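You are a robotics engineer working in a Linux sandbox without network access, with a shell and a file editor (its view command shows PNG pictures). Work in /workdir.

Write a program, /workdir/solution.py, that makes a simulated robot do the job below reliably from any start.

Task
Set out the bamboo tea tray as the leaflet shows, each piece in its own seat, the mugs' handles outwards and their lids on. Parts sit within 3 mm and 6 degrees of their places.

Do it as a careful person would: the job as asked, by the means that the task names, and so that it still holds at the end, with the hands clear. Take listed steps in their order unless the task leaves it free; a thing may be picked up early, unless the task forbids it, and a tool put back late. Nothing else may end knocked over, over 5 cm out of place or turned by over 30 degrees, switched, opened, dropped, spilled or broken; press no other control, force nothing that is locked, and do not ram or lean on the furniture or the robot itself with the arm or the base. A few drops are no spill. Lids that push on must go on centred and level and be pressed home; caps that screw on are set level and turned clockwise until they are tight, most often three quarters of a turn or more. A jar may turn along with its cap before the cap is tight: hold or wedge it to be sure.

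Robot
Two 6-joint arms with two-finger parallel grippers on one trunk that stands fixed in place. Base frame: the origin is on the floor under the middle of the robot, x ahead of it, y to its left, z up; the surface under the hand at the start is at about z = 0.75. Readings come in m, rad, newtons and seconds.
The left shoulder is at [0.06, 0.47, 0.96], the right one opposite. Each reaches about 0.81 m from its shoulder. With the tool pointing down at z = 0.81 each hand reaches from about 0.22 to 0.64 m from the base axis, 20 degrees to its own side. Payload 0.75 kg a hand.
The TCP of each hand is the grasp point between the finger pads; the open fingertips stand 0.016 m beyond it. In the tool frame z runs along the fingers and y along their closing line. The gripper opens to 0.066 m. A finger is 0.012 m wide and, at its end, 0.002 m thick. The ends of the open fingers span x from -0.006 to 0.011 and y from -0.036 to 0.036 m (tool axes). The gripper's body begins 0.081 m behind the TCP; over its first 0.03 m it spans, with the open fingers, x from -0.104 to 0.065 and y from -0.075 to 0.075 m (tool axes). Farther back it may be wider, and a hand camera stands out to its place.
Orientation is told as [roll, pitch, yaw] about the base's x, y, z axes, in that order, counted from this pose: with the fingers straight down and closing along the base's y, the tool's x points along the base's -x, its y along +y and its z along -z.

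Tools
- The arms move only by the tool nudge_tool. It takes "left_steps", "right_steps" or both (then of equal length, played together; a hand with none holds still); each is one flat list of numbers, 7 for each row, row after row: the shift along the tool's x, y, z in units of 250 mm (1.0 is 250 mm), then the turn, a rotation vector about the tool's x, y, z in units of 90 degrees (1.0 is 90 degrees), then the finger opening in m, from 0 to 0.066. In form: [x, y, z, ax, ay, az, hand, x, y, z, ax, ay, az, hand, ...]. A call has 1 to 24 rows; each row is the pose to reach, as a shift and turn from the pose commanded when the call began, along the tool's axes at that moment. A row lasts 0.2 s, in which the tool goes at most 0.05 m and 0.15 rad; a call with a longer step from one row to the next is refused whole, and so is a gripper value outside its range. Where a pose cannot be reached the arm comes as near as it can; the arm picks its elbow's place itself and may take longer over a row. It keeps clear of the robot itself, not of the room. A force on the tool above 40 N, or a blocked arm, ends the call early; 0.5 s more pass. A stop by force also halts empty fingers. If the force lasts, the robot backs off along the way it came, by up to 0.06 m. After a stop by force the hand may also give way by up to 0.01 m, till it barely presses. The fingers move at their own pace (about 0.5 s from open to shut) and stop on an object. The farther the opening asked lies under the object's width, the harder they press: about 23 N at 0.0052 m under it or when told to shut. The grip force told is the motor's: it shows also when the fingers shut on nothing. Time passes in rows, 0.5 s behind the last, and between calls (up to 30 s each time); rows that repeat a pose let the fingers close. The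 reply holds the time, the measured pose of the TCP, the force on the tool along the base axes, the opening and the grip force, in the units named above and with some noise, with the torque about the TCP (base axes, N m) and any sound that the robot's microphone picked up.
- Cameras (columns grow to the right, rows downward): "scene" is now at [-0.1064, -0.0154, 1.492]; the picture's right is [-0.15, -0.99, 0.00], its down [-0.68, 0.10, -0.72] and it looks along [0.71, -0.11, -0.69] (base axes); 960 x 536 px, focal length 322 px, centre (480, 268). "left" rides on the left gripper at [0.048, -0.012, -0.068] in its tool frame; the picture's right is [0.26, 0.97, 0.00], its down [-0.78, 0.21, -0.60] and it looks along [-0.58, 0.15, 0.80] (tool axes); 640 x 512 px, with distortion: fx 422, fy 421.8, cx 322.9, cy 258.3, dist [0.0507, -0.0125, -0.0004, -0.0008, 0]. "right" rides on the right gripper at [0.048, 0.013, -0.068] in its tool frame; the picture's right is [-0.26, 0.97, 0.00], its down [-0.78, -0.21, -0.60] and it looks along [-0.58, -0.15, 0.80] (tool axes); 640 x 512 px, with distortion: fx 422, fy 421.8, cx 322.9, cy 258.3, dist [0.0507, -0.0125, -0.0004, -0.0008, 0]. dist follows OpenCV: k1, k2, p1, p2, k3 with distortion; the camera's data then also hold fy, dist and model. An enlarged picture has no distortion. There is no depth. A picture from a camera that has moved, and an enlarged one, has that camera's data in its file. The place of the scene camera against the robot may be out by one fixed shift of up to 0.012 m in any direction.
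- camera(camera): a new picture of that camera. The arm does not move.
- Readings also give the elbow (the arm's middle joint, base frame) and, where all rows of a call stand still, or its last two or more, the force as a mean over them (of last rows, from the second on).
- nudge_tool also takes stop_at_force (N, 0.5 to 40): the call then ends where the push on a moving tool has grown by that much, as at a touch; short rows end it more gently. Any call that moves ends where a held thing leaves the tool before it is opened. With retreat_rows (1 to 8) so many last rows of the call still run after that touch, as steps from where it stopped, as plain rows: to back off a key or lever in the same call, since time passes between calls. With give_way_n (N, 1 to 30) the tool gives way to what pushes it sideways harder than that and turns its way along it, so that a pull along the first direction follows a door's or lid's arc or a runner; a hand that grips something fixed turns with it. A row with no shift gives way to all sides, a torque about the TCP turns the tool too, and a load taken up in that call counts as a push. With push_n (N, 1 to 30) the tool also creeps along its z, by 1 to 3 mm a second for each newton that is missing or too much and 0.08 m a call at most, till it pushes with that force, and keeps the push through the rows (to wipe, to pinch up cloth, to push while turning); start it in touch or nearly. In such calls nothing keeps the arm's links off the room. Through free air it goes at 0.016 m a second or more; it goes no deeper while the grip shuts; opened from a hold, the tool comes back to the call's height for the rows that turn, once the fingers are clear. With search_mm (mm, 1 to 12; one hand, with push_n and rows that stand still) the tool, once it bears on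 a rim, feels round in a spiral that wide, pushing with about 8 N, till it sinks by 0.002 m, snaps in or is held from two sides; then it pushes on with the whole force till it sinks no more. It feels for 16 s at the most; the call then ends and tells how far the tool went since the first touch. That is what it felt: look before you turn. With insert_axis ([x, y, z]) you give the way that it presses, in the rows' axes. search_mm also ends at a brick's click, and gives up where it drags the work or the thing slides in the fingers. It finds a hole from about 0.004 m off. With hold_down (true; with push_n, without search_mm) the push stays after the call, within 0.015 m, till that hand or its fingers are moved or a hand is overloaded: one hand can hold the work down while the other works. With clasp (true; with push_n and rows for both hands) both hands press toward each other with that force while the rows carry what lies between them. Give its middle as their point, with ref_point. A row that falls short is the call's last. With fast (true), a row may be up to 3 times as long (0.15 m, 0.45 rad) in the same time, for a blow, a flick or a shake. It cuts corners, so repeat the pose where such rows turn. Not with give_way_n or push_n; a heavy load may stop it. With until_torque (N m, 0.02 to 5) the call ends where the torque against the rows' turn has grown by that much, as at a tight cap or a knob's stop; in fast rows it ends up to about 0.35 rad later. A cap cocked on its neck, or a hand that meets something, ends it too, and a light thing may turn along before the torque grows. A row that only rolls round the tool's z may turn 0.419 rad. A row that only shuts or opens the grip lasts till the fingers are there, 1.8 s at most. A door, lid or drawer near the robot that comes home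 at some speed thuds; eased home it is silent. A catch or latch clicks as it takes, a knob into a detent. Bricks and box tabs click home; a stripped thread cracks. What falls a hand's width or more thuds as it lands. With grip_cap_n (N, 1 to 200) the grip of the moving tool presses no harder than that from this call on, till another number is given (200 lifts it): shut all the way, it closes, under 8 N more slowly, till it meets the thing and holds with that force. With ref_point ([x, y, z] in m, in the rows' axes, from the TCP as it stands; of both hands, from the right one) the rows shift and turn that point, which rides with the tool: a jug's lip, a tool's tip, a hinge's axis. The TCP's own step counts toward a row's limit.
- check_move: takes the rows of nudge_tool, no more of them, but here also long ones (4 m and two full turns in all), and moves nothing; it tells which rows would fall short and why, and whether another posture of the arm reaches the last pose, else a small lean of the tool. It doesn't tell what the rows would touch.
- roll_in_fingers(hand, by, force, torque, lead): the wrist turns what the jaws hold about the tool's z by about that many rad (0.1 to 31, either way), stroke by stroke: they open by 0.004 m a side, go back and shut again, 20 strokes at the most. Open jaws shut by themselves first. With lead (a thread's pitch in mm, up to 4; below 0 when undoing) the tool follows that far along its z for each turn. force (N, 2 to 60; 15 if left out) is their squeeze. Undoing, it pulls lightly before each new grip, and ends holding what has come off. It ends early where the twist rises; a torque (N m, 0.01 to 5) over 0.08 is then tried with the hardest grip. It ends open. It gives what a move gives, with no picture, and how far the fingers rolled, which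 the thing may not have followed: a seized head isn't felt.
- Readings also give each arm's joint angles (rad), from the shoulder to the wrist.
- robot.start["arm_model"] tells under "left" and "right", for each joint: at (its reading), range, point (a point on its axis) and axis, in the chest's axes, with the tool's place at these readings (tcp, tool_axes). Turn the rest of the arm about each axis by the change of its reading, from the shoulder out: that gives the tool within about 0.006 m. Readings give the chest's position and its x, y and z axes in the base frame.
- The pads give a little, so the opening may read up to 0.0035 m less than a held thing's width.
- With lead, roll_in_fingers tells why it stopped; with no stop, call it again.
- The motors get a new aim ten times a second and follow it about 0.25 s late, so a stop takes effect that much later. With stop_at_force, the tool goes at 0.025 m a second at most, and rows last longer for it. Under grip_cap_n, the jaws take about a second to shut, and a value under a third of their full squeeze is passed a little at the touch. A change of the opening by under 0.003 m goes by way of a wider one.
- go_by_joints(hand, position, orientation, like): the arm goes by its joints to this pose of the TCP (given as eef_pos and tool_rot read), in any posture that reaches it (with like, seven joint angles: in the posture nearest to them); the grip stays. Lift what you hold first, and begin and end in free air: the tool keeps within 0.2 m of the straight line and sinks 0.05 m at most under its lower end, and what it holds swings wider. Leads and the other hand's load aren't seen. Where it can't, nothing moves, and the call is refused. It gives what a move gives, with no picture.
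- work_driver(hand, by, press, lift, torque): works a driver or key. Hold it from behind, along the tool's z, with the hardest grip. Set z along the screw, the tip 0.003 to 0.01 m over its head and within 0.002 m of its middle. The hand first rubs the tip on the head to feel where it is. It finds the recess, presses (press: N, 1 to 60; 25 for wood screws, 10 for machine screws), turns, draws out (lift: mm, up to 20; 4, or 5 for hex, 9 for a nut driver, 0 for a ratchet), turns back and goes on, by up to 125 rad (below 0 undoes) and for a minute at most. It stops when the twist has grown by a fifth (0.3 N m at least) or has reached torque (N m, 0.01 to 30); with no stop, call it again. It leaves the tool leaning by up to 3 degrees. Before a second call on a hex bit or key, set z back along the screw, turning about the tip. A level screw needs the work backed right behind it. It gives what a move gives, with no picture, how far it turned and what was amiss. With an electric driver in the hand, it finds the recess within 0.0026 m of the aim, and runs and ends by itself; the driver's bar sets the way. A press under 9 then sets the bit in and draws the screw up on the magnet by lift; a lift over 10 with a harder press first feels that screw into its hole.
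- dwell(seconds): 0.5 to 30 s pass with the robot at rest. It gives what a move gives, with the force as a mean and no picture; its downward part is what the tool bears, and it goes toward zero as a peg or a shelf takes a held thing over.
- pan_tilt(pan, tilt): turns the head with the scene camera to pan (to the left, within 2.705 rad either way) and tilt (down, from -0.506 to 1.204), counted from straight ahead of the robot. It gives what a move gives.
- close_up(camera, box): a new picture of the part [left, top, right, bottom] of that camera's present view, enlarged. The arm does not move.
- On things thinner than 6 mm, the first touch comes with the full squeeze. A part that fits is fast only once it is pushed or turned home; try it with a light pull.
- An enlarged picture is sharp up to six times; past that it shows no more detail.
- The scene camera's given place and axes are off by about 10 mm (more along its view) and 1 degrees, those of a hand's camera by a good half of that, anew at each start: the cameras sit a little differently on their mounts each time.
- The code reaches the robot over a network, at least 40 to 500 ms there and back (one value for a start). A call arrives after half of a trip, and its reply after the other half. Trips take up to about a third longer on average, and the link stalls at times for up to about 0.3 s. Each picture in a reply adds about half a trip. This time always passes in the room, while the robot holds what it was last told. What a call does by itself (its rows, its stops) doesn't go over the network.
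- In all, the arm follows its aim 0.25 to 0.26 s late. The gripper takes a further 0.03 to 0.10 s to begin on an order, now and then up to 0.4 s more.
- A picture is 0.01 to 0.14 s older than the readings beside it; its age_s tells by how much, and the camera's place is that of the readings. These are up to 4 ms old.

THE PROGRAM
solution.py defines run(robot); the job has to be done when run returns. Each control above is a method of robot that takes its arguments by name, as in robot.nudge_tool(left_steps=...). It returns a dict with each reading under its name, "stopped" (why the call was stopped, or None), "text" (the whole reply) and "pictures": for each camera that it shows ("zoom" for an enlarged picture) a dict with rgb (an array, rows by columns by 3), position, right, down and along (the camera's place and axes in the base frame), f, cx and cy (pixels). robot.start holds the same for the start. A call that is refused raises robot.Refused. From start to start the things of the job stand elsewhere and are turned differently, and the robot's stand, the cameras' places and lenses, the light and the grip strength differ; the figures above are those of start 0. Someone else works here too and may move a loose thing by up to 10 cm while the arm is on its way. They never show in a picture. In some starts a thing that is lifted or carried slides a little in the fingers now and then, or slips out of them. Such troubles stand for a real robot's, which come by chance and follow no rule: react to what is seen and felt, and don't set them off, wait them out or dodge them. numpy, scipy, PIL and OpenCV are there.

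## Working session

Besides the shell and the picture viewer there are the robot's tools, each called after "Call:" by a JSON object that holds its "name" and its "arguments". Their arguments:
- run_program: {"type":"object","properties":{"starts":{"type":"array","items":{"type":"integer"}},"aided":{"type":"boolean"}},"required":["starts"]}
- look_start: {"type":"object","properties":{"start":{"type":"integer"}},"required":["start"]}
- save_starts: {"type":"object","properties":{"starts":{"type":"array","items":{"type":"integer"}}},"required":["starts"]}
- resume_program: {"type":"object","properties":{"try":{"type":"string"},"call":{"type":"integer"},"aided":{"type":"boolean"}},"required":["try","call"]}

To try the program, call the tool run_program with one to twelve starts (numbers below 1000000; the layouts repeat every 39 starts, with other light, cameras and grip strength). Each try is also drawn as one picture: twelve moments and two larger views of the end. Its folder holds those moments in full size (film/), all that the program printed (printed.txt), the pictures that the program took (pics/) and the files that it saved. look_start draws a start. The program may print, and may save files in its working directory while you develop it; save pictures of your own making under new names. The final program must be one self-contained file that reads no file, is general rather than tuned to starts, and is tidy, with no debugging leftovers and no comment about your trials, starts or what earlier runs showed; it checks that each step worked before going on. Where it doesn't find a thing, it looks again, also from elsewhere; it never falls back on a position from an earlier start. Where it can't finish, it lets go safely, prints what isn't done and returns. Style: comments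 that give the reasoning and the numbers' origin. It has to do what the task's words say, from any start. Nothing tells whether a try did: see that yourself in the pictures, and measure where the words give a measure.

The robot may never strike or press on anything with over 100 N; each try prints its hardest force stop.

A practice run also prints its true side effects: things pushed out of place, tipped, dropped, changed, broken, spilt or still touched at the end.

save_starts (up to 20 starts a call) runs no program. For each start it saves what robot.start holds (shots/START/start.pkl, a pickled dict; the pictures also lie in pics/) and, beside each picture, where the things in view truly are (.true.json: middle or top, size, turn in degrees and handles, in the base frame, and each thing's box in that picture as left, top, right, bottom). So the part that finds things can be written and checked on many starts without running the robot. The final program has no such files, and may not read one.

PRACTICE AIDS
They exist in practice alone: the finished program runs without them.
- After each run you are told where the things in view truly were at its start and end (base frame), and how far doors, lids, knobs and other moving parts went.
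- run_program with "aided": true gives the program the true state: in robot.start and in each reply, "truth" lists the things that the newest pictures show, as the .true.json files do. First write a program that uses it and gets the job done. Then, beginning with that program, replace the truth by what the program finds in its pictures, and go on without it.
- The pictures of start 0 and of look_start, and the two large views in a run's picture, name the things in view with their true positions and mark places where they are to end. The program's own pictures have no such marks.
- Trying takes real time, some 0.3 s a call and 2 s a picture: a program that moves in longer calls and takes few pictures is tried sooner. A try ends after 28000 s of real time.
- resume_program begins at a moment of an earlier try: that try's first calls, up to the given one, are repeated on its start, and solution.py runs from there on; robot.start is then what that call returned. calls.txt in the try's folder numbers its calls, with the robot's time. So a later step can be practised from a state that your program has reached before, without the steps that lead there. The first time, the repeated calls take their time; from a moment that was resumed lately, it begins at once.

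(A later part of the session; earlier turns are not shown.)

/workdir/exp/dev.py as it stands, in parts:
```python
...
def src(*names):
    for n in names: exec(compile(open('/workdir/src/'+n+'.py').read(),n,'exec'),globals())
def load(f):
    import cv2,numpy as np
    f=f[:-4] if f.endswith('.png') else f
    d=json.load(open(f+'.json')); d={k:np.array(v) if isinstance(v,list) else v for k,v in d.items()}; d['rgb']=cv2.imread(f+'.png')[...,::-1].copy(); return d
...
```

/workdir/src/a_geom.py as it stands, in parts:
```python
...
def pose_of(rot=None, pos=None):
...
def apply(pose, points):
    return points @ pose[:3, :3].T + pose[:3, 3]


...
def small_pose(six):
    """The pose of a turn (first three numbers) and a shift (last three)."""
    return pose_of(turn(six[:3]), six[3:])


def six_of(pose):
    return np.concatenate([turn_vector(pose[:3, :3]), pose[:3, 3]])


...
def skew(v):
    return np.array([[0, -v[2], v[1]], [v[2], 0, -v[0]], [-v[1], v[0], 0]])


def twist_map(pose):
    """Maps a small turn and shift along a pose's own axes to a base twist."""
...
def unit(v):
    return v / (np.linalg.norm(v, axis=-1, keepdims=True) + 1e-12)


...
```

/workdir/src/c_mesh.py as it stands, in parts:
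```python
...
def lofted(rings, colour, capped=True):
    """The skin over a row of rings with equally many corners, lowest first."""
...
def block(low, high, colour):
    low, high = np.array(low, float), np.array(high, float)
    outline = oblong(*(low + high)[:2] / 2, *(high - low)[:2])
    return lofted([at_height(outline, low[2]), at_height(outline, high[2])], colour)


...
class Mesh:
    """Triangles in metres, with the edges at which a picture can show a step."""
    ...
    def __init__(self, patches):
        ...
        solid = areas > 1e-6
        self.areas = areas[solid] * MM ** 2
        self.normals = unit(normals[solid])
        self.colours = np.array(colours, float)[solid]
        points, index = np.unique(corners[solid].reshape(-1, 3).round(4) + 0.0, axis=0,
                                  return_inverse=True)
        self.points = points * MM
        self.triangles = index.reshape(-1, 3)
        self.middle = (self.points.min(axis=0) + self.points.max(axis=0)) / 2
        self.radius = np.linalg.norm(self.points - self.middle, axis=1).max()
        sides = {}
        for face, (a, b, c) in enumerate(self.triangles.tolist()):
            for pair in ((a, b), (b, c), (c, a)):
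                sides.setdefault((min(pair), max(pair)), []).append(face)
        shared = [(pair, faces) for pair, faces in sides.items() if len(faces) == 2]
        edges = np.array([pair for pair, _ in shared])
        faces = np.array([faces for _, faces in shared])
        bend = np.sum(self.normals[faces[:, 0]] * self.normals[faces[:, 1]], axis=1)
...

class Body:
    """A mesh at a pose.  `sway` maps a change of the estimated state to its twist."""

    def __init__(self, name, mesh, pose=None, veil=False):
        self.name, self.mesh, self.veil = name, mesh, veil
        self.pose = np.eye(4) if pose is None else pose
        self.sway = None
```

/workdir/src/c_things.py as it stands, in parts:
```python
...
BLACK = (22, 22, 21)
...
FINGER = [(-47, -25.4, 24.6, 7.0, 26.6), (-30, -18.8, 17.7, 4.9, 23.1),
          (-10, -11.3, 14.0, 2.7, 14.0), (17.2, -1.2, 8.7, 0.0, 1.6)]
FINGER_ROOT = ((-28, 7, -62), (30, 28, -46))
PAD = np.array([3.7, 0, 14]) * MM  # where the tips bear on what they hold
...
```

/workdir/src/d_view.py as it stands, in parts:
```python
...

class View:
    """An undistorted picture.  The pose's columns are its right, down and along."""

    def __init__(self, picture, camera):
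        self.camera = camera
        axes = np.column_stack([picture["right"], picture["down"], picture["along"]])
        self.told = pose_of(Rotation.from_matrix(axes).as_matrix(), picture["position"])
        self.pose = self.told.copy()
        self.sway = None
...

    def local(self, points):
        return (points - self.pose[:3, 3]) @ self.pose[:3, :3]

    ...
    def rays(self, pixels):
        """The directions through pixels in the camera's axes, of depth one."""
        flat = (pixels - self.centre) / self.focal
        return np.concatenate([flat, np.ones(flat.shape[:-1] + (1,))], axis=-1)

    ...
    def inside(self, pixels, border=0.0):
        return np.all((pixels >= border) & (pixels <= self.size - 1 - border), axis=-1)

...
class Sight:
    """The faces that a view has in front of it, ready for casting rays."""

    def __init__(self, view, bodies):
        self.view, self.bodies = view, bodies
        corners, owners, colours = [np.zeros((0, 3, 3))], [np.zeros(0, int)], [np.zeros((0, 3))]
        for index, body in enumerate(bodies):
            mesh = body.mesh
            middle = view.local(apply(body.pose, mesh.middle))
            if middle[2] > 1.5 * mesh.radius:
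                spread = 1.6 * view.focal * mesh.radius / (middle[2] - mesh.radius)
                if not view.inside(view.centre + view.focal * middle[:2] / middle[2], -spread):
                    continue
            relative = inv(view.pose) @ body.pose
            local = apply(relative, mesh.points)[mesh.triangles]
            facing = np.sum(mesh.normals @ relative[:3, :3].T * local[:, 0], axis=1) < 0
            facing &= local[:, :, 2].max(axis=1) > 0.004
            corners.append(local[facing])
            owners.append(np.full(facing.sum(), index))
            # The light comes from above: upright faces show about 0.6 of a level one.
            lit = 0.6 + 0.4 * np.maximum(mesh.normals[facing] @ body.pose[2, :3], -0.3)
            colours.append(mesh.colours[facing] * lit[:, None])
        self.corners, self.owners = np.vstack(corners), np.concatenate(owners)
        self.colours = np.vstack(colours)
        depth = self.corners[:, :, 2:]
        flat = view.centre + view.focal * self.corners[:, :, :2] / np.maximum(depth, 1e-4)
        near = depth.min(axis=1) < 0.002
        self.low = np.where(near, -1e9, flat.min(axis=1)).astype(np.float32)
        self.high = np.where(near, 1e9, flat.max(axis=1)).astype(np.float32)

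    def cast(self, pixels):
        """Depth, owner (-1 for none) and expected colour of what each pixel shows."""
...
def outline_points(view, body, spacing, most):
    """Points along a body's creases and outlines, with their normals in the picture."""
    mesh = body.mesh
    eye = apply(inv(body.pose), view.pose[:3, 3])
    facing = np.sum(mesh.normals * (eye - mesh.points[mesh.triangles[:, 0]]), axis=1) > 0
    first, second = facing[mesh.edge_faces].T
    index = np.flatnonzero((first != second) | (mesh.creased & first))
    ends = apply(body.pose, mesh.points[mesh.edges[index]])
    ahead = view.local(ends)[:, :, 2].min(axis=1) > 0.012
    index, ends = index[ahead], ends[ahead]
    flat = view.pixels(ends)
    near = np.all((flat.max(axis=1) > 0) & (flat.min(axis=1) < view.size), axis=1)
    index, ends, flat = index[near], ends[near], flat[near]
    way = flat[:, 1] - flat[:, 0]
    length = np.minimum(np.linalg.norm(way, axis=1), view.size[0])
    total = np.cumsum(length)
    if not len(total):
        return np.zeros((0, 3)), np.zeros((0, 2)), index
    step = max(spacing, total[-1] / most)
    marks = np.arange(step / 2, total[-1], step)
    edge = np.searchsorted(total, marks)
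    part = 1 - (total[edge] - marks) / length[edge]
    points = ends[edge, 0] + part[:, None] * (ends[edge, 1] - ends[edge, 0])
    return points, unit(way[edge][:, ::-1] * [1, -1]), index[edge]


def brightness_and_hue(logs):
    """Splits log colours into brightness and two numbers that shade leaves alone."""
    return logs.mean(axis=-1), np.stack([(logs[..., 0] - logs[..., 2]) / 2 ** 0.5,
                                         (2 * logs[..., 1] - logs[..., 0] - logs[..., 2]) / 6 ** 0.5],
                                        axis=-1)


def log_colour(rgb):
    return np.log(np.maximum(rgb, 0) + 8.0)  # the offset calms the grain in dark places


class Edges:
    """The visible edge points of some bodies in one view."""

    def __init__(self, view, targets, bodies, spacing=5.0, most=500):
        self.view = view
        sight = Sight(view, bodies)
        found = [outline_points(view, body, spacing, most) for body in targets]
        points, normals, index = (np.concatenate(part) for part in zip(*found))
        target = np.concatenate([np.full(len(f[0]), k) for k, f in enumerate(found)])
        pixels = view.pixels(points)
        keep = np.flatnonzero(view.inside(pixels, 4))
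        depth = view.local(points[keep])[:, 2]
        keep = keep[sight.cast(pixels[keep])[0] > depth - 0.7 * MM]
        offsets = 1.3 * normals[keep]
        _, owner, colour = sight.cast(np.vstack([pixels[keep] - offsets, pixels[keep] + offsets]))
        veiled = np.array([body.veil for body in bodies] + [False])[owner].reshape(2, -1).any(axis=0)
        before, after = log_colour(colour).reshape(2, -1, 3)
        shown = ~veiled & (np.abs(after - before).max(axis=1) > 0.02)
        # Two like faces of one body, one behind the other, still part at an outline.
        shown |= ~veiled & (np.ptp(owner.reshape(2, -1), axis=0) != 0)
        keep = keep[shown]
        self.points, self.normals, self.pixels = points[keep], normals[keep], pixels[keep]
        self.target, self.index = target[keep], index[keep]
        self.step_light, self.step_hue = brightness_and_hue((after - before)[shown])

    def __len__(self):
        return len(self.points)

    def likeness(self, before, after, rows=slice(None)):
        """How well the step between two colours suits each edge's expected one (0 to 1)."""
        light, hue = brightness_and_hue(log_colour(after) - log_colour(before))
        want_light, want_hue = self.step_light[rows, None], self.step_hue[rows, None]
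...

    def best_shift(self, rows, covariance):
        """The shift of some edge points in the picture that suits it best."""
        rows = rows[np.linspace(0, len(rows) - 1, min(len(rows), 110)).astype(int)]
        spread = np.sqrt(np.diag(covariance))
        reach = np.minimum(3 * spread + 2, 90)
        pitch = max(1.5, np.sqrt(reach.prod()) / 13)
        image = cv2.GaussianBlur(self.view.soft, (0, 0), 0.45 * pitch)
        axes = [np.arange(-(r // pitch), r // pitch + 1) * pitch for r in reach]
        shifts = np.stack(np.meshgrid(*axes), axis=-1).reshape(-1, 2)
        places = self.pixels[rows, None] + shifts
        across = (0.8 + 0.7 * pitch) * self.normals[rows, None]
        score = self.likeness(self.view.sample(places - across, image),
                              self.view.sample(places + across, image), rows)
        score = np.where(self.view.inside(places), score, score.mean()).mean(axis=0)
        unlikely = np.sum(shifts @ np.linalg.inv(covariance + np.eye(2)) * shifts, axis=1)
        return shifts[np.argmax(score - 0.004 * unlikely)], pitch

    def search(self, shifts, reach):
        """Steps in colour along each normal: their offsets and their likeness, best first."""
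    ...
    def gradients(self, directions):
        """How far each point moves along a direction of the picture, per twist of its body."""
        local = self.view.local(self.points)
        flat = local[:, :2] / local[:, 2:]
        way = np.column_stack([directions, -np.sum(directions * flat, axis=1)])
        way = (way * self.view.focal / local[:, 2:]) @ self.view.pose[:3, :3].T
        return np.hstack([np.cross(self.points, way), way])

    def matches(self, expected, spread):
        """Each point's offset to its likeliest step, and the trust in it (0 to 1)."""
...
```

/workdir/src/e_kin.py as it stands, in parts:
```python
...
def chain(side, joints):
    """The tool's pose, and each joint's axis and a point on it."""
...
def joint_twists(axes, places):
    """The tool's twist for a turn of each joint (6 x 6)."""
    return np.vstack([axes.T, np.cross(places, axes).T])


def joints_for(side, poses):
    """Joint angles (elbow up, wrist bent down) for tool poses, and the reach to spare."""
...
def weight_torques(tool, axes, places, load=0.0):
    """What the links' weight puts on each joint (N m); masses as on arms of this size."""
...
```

View /workdir/tmp/a.png

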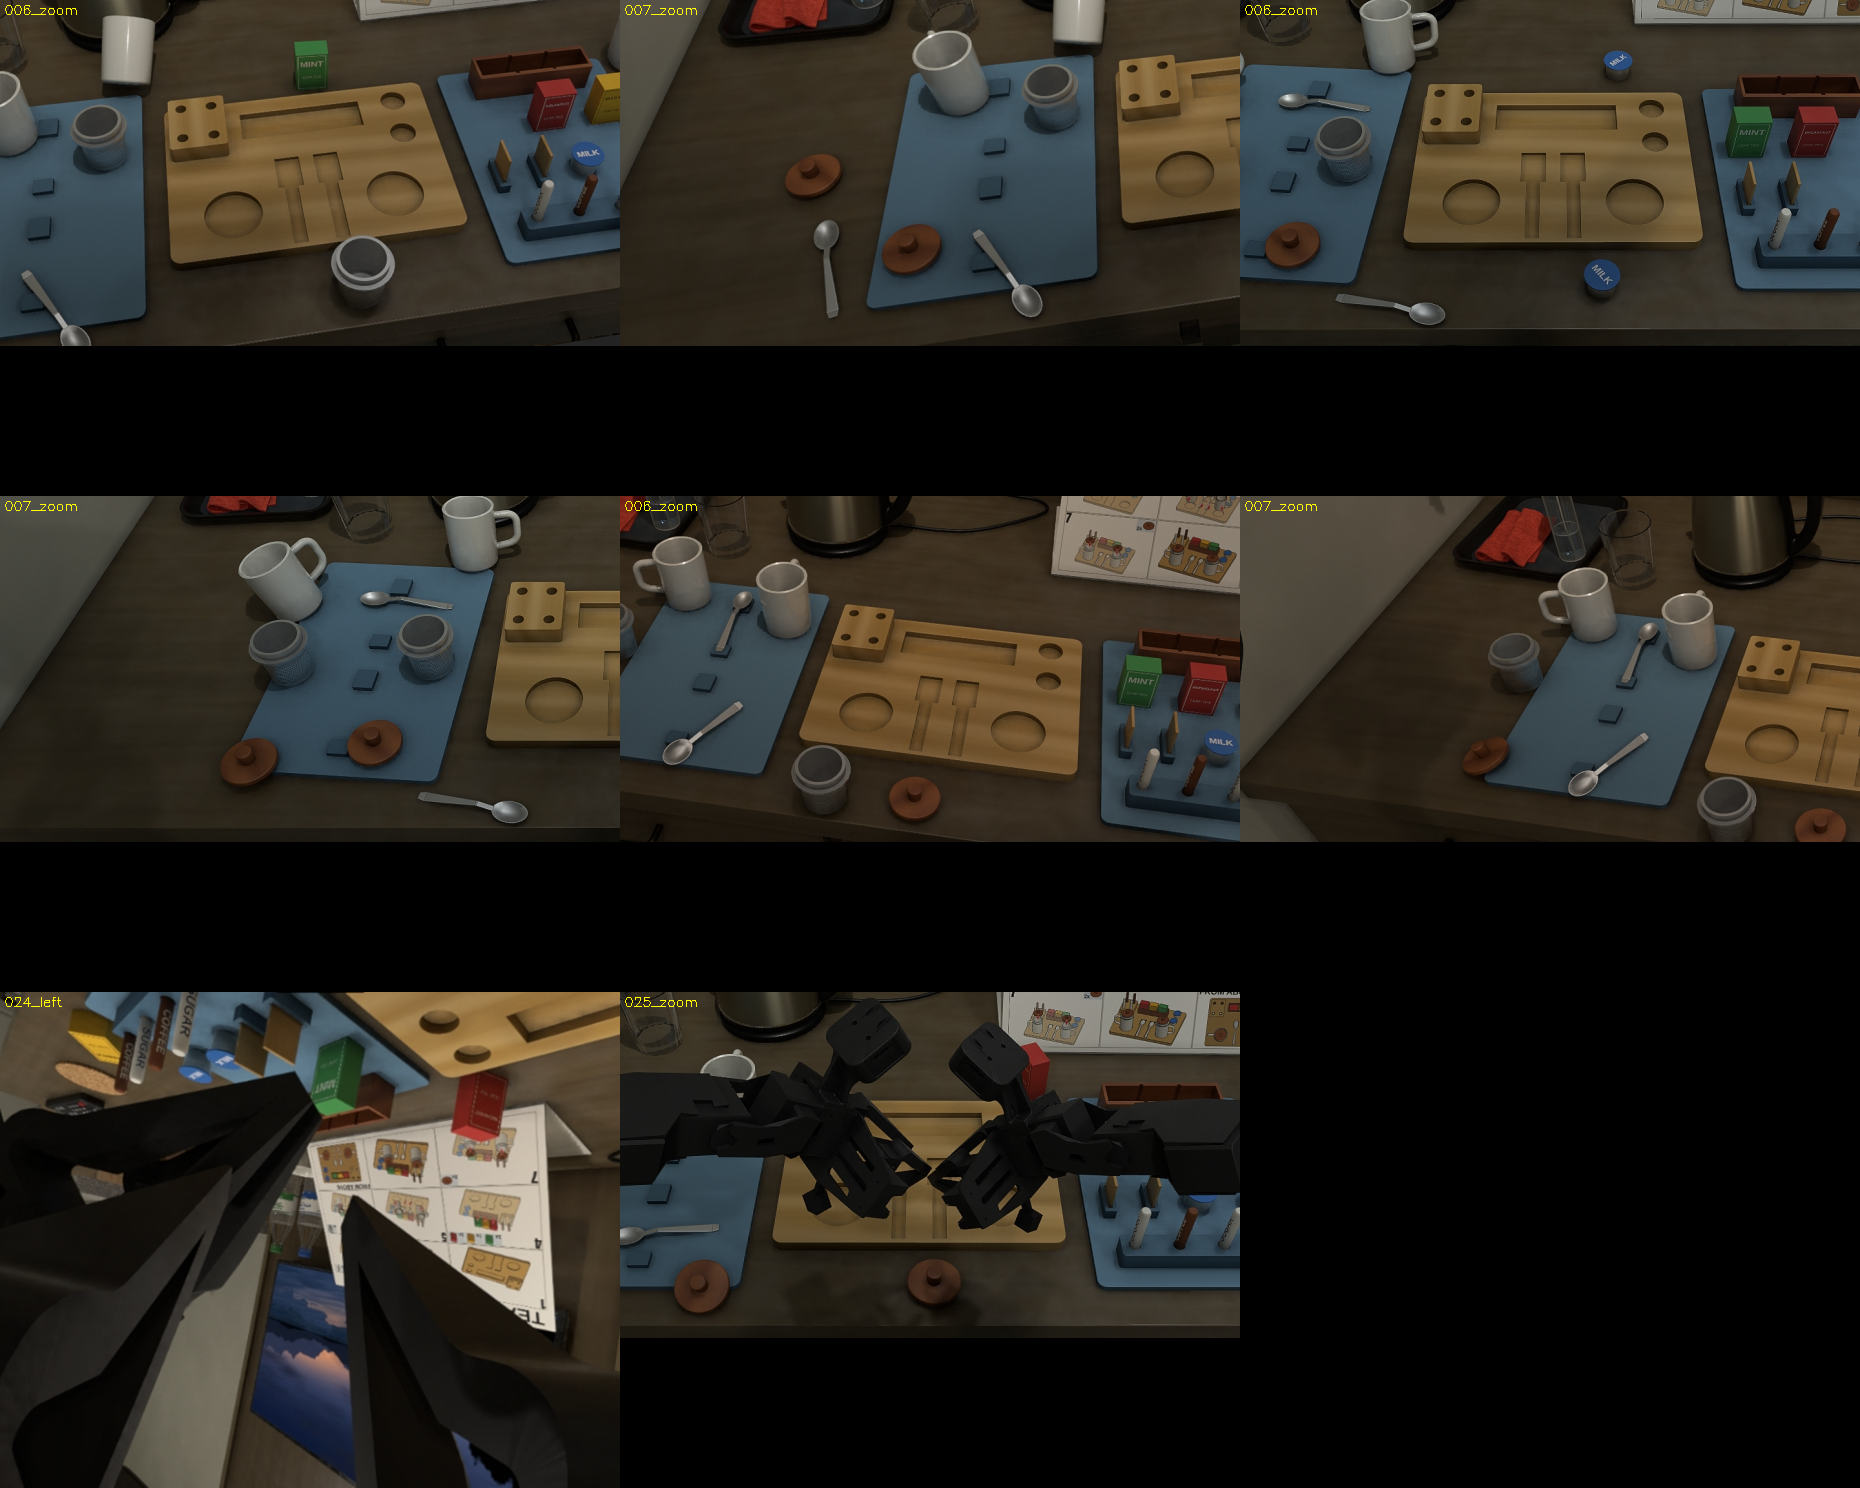

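```bash
cd /workdir
python3 - <<'EOF'
import re
s=open('/workdir/src/d_view.py').read()
a=s.index('class View:'); b=s.index('    def local(self, points):')
s=s[:a]+'''def told_pose(picture):
    """A camera's pose as told; the columns are the picture's right, down and along."""
    axes = np.column_stack([picture["right"], picture["down"], picture["along"]])
    return pose_of(Rotation.from_matrix(axes).as_matrix(), picture["position"])


class View:
    """An undistorted picture, and the camera whose estimated pose goes with it."""

    def __init__(self, picture, camera):
        self.camera, self.pose = camera, camera.pose
        self.focal = float(picture["f"])
        self.centre = np.array([picture["cx"], picture["cy"]], float)
        rgb = np.ascontiguousarray(picture["rgb"])
        self.size = np.array(rgb.shape[1::-1])
        if picture.get("dist") is not None:
            lens = np.array([[self.focal, 0, self.centre[0]],
                             [0, picture.get("fy", self.focal), self.centre[1]], [0, 0, 1]])
            ideal = lens.copy()
            ideal[1, 1] = self.focal
            maps = cv2.initUndistortRectifyMap(lens, np.array(picture["dist"], float), None, ideal,
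                                               rgb.shape[1::-1], cv2.CV_32FC2)
            rgb = cv2.remap(rgb, *maps, cv2.INTER_LINEAR, borderMode=cv2.BORDER_REPLICATE)
        else:
            self.centre -= 0.5  # told from the picture's corner; used from the first pixel's middle
        self.rgb = rgb
        self.soft = cv2.GaussianBlur(rgb.astype(np.float32), (0, 0), 0.7)

'''+s[b:]
a=s.index('class Edges:'); b=s.index('    def __len__(self):')
s=s[:a]+'''class Edges:
    """The edge points of a body that a view should show, with the step in colour at each."""

    def __init__(self, view, body, others, spacing=4.0, most=400):
        self.view = view
        points, normals = outline_points(view, body, spacing, most)
        pixels = view.pixels(points)
        keep = np.flatnonzero(view.inside(pixels, 8))
        bodies = [body] + others
        sight = Sight(view, bodies, pixels[keep])
        depth = view.local(points[keep])[:, 2]
        keep = keep[sight.cast(pixels[keep])[0] > depth - 0.7 * MM]
        offsets = 1.3 * normals[keep]
        _, owner, colour = sight.cast(np.vstack([pixels[keep] - offsets, pixels[keep] + offsets]))
        veiled = np.array([each.veil for each in bodies] + [False])[owner].reshape(2, -1).any(axis=0)
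        before, after = log_colour(colour).reshape(2, -1, 3)
        shown = ~veiled & (np.abs(after - before).max(axis=1) > 0.02)
        # Two like faces, one behind the other, still part at an outline.
        shown |= ~veiled & (np.ptp(owner.reshape(2, -1), axis=0) != 0)
        keep = keep[shown]
        self.points, self.normals, self.pixels = points[keep], normals[keep], pixels[keep]
        self.step_light, self.step_hue = brightness_and_hue((after - before)[shown])

'''+s[b:]
s=s.replace('''    """The faces that a view has in front of it, ready for casting rays."""

    def __init__(self, view, bodies):
        self.view, self.bodies = view, bodies
''','''    """The faces that a view has in front of it around some pixels, ready for casting rays."""

    def __init__(self, view, bodies, pixels):
        self.view = view
        low, high = pixels.min(axis=0, initial=1e9) - 2, pixels.max(axis=0, initial=-1e9) + 2
''')
s=s.replace('''            mesh = body.mesh
            middle = view.local(apply(body.pose, mesh.middle))
            if middle[2] > 1.5 * mesh.radius:
                spread = 1.6 * view.focal * mesh.radius / (middle[2] - mesh.radius)
                if not view.inside(view.centre + view.focal * middle[:2] / middle[2], -spread):
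                    continue
            relative = inv(view.pose) @ body.pose
''','''            mesh, relative = body.mesh, back @ body.pose
            bounds = apply(relative, mesh.bounds)
            if bounds[:, 2].max() < 0:
                continue
            if bounds[:, 2].min() > 0.002:
                flat = view.centre + view.focal * bounds[:, :2] / bounds[:, 2:]
                if np.any(flat.min(axis=0) > high) or np.any(flat.max(axis=0) < low):
                    continue
''')
s=s.replace('''        for index, body in enumerate(bodies):
            mesh, relative''','''        back = inv(view.pose)
        for index, body in enumerate(bodies):
            mesh, relative''')
s=s.replace("mesh.normals[facing] @ body.pose[2, :3]","mesh.normals[facing] @ body.pose[2, :3]")
s=s.replace("return np.zeros((0, 3)), np.zeros((0, 2)), index","return np.zeros((0, 3)), np.zeros((0, 2))")
s=s.replace("    return points, unit(way[edge][:, ::-1] * [1, -1]), index[edge]","    return points, unit(way[edge][:, ::-1] * [1, -1])")
s=s.replace('''    index = np.flatnonzero((first != second) | (mesh.creased & first))
    ends = apply(body.pose, mesh.points[mesh.edges[index]])
    ahead = view.local(ends)[:, :, 2].min(axis=1) > 0.012
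    index, ends = index[ahead], ends[ahead]
''','''    ends = apply(body.pose, mesh.points[mesh.edges[(first != second) | (mesh.creased & first)]])
    ends = ends[view.local(ends)[:, :, 2].min(axis=1) > 0.012]
''')
s=s.replace("    index, ends, flat = index[near], ends[near], flat[near]","    ends, flat = ends[near], flat[near]")
s=s.replace('''    def best_shift(self, rows, covariance):
        """The shift of some edge points in the picture that suits it best."""
        rows = rows[np.linspace(0, len(rows) - 1, min(len(rows), 110)).astype(int)]
''','''    def best_shift(self, covariance):
        """The shift of all points in the picture that suits it best, and the search's pitch."""
        rows = np.linspace(0, len(self) - 1, min(len(self), 110)).astype(int)
''')
s=s.rstrip()+'''


class Fit:
    """A body's pose fitted to one view, starting from a guess with a covariance in its own axes.

    support: the share of its visible edges that the picture confirms.
    info, pull: curvature and slope of the picture's likelihood at the fitted pose.
    """

    FEWEST = 14  # edge points; fewer say nothing about a body

    def __init__(self, view, mesh, pose, prior, others):
        self.pose, self.support, self.count = pose, 0.0, 0
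        self.offset, self.info = np.zeros(6), np.zeros((6, 6))
        stiffness = np.linalg.inv(prior)
        doubt = prior
        for attempt in range(5):
            edges = Edges(view, Body(mesh, self.pose), others)
            self.count = len(edges)
            if self.count < self.FEWEST:
                return
            own = twist_map(self.pose)
            slopes = edges.gradients(edges.normals) @ own
            step = np.zeros(6)
            if attempt == 0:
                step, doubt = self.slide(edges, own, prior)
            step = self.settle(edges, slopes, step, doubt, stiffness)
            self.offset += step
            self.pose = self.pose @ small_pose(step)
            moved = np.abs(slopes @ step).max()
            if moved < 1.5:
                break
            doubt = prior * min(1.0, (0.3 * moved) ** 2 / np.sum(slopes @ prior * slopes, axis=1).mean())
        self.pull = stiffness @ self.offset

    @staticmethod
    def slide(edges, own, prior):
        """Where the guess is vague, first finds the shift of the whole outline."""
        across = np.array([edges.gradients(np.tile(way, (len(edges), 1))).mean(axis=0)
                           for way in np.eye(2)]) @ own
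        spread = across @ prior @ across.T
        if np.diag(spread).max() < 2.5 ** 2:
            return np.zeros(6), prior
        shift, pitch = edges.best_shift(spread)
        gain = prior @ across.T @ np.linalg.inv(spread + pitch ** 2 * np.eye(2))
        return gain @ shift, prior - gain @ across @ prior

    def settle(self, edges, slopes, step, doubt, stiffness):
        """Pairs points with steps in colour, ever more narrowly, and solves for the pose."""
        own = twist_map(self.pose)
        shifts = np.column_stack([edges.gradients(np.tile(way, (len(edges), 1))) @ own @ step
                                  for way in np.eye(2)])
        spread = np.sqrt(np.sum(slopes @ doubt * slopes, axis=1))
        edges.search(shifts, int(min(2.5 * np.percentile(spread, 85) + 2, 24)))
        # Errors of model and blur run alike along an edge: some 60 points count, to half a pixel.
        worth = min(1.0, 60 / len(edges)) / 0.5 ** 2
        for narrowing in 0.65 ** np.arange(8):
            width = np.hypot(narrowing * spread, 0.7)
            offsets, trust = edges.matches(slopes @ step, width)
            weighted = slopes.T * trust * worth * (0.7 / width)
            self.info = weighted @ slopes
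            step = np.linalg.solve(self.info + stiffness, weighted @ offsets - stiffness @ self.offset)
        self.support = edges.matches(slopes @ step, 0.9)[1].mean() / 0.8
        return step
'''
open('/workdir/src/d_view.py','w').write(s)

s=open('/workdir/src/c_mesh.py').read()
a=s.index('class Body:')
s=s[:a]+'''class Body:
    """A mesh at a pose.  A veil is known only roughly: it hides things but has no edges."""

    def __init__(self, mesh, pose, veil=False):
        self.mesh, self.pose, self.veil = mesh, pose, veil
'''
s=s.replace('''        self.middle = (self.points.min(axis=0) + self.points.max(axis=0)) / 2
''','''        self.bounds = np.array(list(itertools.product(*zip(self.points.min(axis=0),
                                                           self.points.max(axis=0)))))
        self.middle = self.bounds.mean(axis=0)
''')
open('/workdir/src/c_mesh.py','w').write(s)

s=open('/workdir/src/c_things.py').read()
a=s.index('FINGER_ROOT =')
s=s[:a]+'''FINGER_ROOT = ((-28, 7, -66), (33, 28, -46))
PAD = np.array([3.7, 0, 14]) * MM  # where the tips bear on what they hold
WIDE_OPEN = 66 * MM
HAND_BLOCKS = [((-26, -77, -100), (22, 77, -66)),  # rail
               ((-42, -35, -140), (30, 35, -93)),  # motor
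               ((-108, -23, -136), (-40, 23, -92)),  # unused camera housing
               ((-36, -36, -235), (36, 36, -140))]  # wrist
CAMERA_BLOCK = ((22, -2, -92), (68, 28, -64))  # on the right hand; mirrored on the left


def finger_patches():
    return lofted([np.array([(a, inner, z), (b, inner, z), (b, outer, z), (a, outer, z)])
                   for z, a, b, inner, outer in FINGER], BLACK)


def both_fingers(patches, opening):
    return [patch for sign in (1, -1) for patch in
            moved(patches, np.diag([1, sign, 1]), (0, sign * opening / 2 / MM, 0))]


def hand_patches(side):
    camera = moved(block(*CAMERA_BLOCK, BLACK), np.diag([1, 1 if side == "right" else -1, 1]))
    return [patch for low, high in HAND_BLOCKS for patch in block(low, high, BLACK)] + camera


HANDS = {side: Mesh(hand_patches(side)) for side in SIDES}
LIMB = Mesh(block((-42, -42, -40), (42, 42, 340), BLACK))  # upper arm or forearm, from its joint on
'''
open('/workdir/src/c_things.py','w').write(s)
EOF
cat > src/f_belief.py <<'EOF'


# --------------------------------------------------------------------------
# The estimate.  The hands lie degrees and millimetres from where they are read
# and the seats leave less than a millimetre, so one Kalman filter holds all
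# that is uncertain: the arms' errors, the cameras' mounts and every pose.
# Each picture measures the things in it relative to its camera.
# --------------------------------------------------------------------------

def spreads(turns, shifts, about=np.zeros(3)):
    """The covariance of a pose that may turn about a point and shift by so much."""
    carry = np.eye(6)
    carry[3:, :3] = skew(about)
    sizes = np.concatenate([np.broadcast_to(turns, 3), np.broadcast_to(shifts, 3)])
    return carry * sizes ** 2 @ carry.T


class Belief:
    SIZE = 210  # 2 arms of 24 numbers; 3 cameras, 3 boards and 20 pieces of 6

    def __init__(self):
        self.cov = np.zeros((self.SIZE, self.SIZE))
        self.nodes, self.used = [], 0

    def claim(self, node, count):
        self.nodes.append(node)
        self.used += count
        return slice(self.used - count, self.used)

    def reset(self, columns, cov):
        self.cov[columns] = self.cov[:, columns] = 0
        self.cov[columns, columns] = cov

    @staticmethod
    def link(camera, frame):
        """How a frame moves against a camera, along its own axes, as the estimate changes."""
        return np.linalg.solve(twist_map(frame.pose), frame.sway() - camera.sway())

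    def doubt(self, camera, frame):
        link = self.link(camera, frame)
        return link @ self.cov @ link.T

    def absorb(self, camera, frame, fit, floor):
        """Takes in a fit; floor is the error that no number of edge points averages out."""
        seen = inv(camera.pose) @ fit.pose
        temper = np.linalg.inv(np.eye(6) + fit.info @ floor)
        info, pull = temper @ fit.info, temper @ fit.pull
        total = np.zeros(self.SIZE)
        for _ in range(3):
            link = self.link(camera, frame)
            miss = six_of(inv(frame.pose) @ camera.pose @ seen) + link @ total
            carried = self.cov @ link.T
            gain = carried @ np.linalg.inv(np.eye(6) + info @ link @ carried)
            step = gain @ (info @ miss + pull) - total
            total += step
            for node in self.nodes:
                node.correct(step[node.columns])
            if np.abs(step).max() < 0.003:
                break
        self.cov -= gain @ info @ carried.T
        self.cov = (self.cov + self.cov.T) / 2


class Frame:
    """An uncertain pose that may ride on another."""

    def __init__(self, belief):
        self.belief, self.columns = belief, belief.claim(self, 6)
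        self.parent, self.local = None, np.eye(4)

    @property
    def pose(self):
        return self.local if self.parent is None else self.parent.pose @ self.local

    def put(self, pose, cov, parent=None):
        self.parent = parent
        self.local = pose.copy() if parent is None else inv(parent.pose) @ pose
        self.belief.reset(self.columns, cov)

    def loosen(self, cov):
        self.belief.cov[self.columns, self.columns] += cov

    def sway(self):
        """The twist of the frame for a change of each number of the estimate."""
        sway = np.zeros((6, Belief.SIZE)) if self.parent is None else self.parent.sway()
        sway[:, self.columns] += twist_map(self.pose)
        return sway

    def correct(self, step):
        if step.any():
            self.local = self.local @ small_pose(step)

    def rides_on(self, other):
        return self.parent is other or isinstance(self.parent, Frame) and self.parent.rides_on(other)


class Thing(Frame):
    """A board or a piece.  It is `known` while pictures confirm its estimated pose."""

    veil = False

    def __init__(self, belief, kind):
        super().__init__(belief)
        self.kind, self.mesh, self.name = kind, kind.mesh, kind.name
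        self.known = False
        self.misses = 0  # pictures in a row that should have shown it and did not

    @property
    def middle(self):
        return apply(self.pose, self.mesh.middle)

    def slack(self, turns, shifts):
        return spreads(turns, shifts, self.mesh.middle)

    def put(self, pose, cov, parent=None):
        super().put(pose, cov, parent)
        self.known, self.misses = True, 0


class Linkage:
    """Where a hand truly is, given its joints' readings.

    Each joint has an offset and gives under the torque on it, the shoulder is mounted a
    little off, and a rest ("play") changes as the arm moves.  The spreads are those that
    came out of fitting this model to pictures of the tray from many postures.
    """

    OFFSET = np.array([1.2, 0.6, 0.6, 3.0, 1.8, 2.2]) * DEG
    GIVE = np.full(6, 0.005)  # rad per N m
    PLAY = np.array([0.9, 1.0, 1.2, 2.0, 2.0, 2.0]) * 1e-3
    MOUNT = np.repeat([0.003, 1.5 * MM], 3)

    def __init__(self, belief, side, joints):
        self.belief, self.side, self.columns = belief, side, belief.claim(self, 24)
        belief.reset(self.columns,
                     np.diag(np.concatenate([self.OFFSET, self.GIVE, self.PLAY, self.MOUNT]) ** 2))
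        self.errors = np.zeros((4, 6))
        self.joints, self.load = joints, 0.0
        self.correct(np.zeros(24))

    def at(self, joints):
        """The true pose at these readings, with the joints' axes, places and torques."""
        offset, give, play, mount = self.errors
        torques = weight_torques(*chain(self.side, joints), self.load)
        pose, axes, places = chain(self.side, joints + offset + give * torques + play)
        foot = pose_of(pos=SHOULDER[self.side])
        return foot @ small_pose(mount) @ inv(foot) @ pose, axes, places, torques

    def readings_for(self, pose):
        """The readings at which the hand truly has a pose, and the reach to spare."""
        offset, give, play, mount = self.errors
        foot = pose_of(pos=SHOULDER[self.side])
        angles, spare = joints_for(self.side, foot @ inv(small_pose(mount)) @ inv(foot) @ pose)
        joints = angles - offset - play
        return joints - give * weight_torques(*chain(self.side, joints), self.load), spare

    def correct(self, step):
        self.errors += step.reshape(4, 6)
        self.pose, self.axes, self.places, self.torques = self.at(self.joints)

    def sway(self):
        sway = np.zeros((6, Belief.SIZE))
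        twists = joint_twists(self.axes, self.places)
        sway[:, self.columns] = np.hstack([twists, twists * self.torques, twists,
                                           twist_map(pose_of(pos=SHOULDER[self.side]))])
        return sway

    def note(self, joints):
        """Takes a new reading; the play is forgotten the more, the farther the arm went."""
        kept = 0.92 * np.exp(-np.abs(joints - self.joints).max() / 0.25)
        play = slice(self.columns.start + 12, self.columns.start + 18)
        cov = self.belief.cov
        cov[play] *= kept
        cov[:, play] *= kept
        cov[play, play] += np.diag((1 - kept ** 2) * self.PLAY ** 2)
        self.errors[2] *= kept
        self.joints = joints
        self.correct(np.zeros(24))
EOF
cat > tmp/a.py <<'EOF'
exec(open('/workdir/exp/dev.py').read(),globals()); src('a_geom','c_mesh','c_things','d_view')
class Cam: pass
def hue_img(rgb):
    l,h=brightness_and_hue(log_colour(cv2.GaussianBlur(rgb.astype(np.float32),(0,0),1.0)))
    return l,h
ims=[]
for f in ['007_start14/pics/007','007_start5/pics/007','007_start0/pics/007','007_start9/pics/008']:
    p=load('/workdir/runs/'+f+'_zoom'); l,h=hue_img(p['rgb'])
    g=cv2.applyColorMap(np.clip((h[...,0]+0.3)/0.9*255,0,255).astype(np.uint8),cv2.COLORMAP_TURBO)
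    ims+=[cv2.resize(np.hstack([cv2.convertScaleAbs(p['rgb'][...,::-1],alpha=1.5),g]),None,fx=.85,fy=.85)]
cv2.imwrite('/workdir/tmp/a.png',np.vstack(ims))
EOF
python3 tmp/a.py
```

```text
(no output)
```

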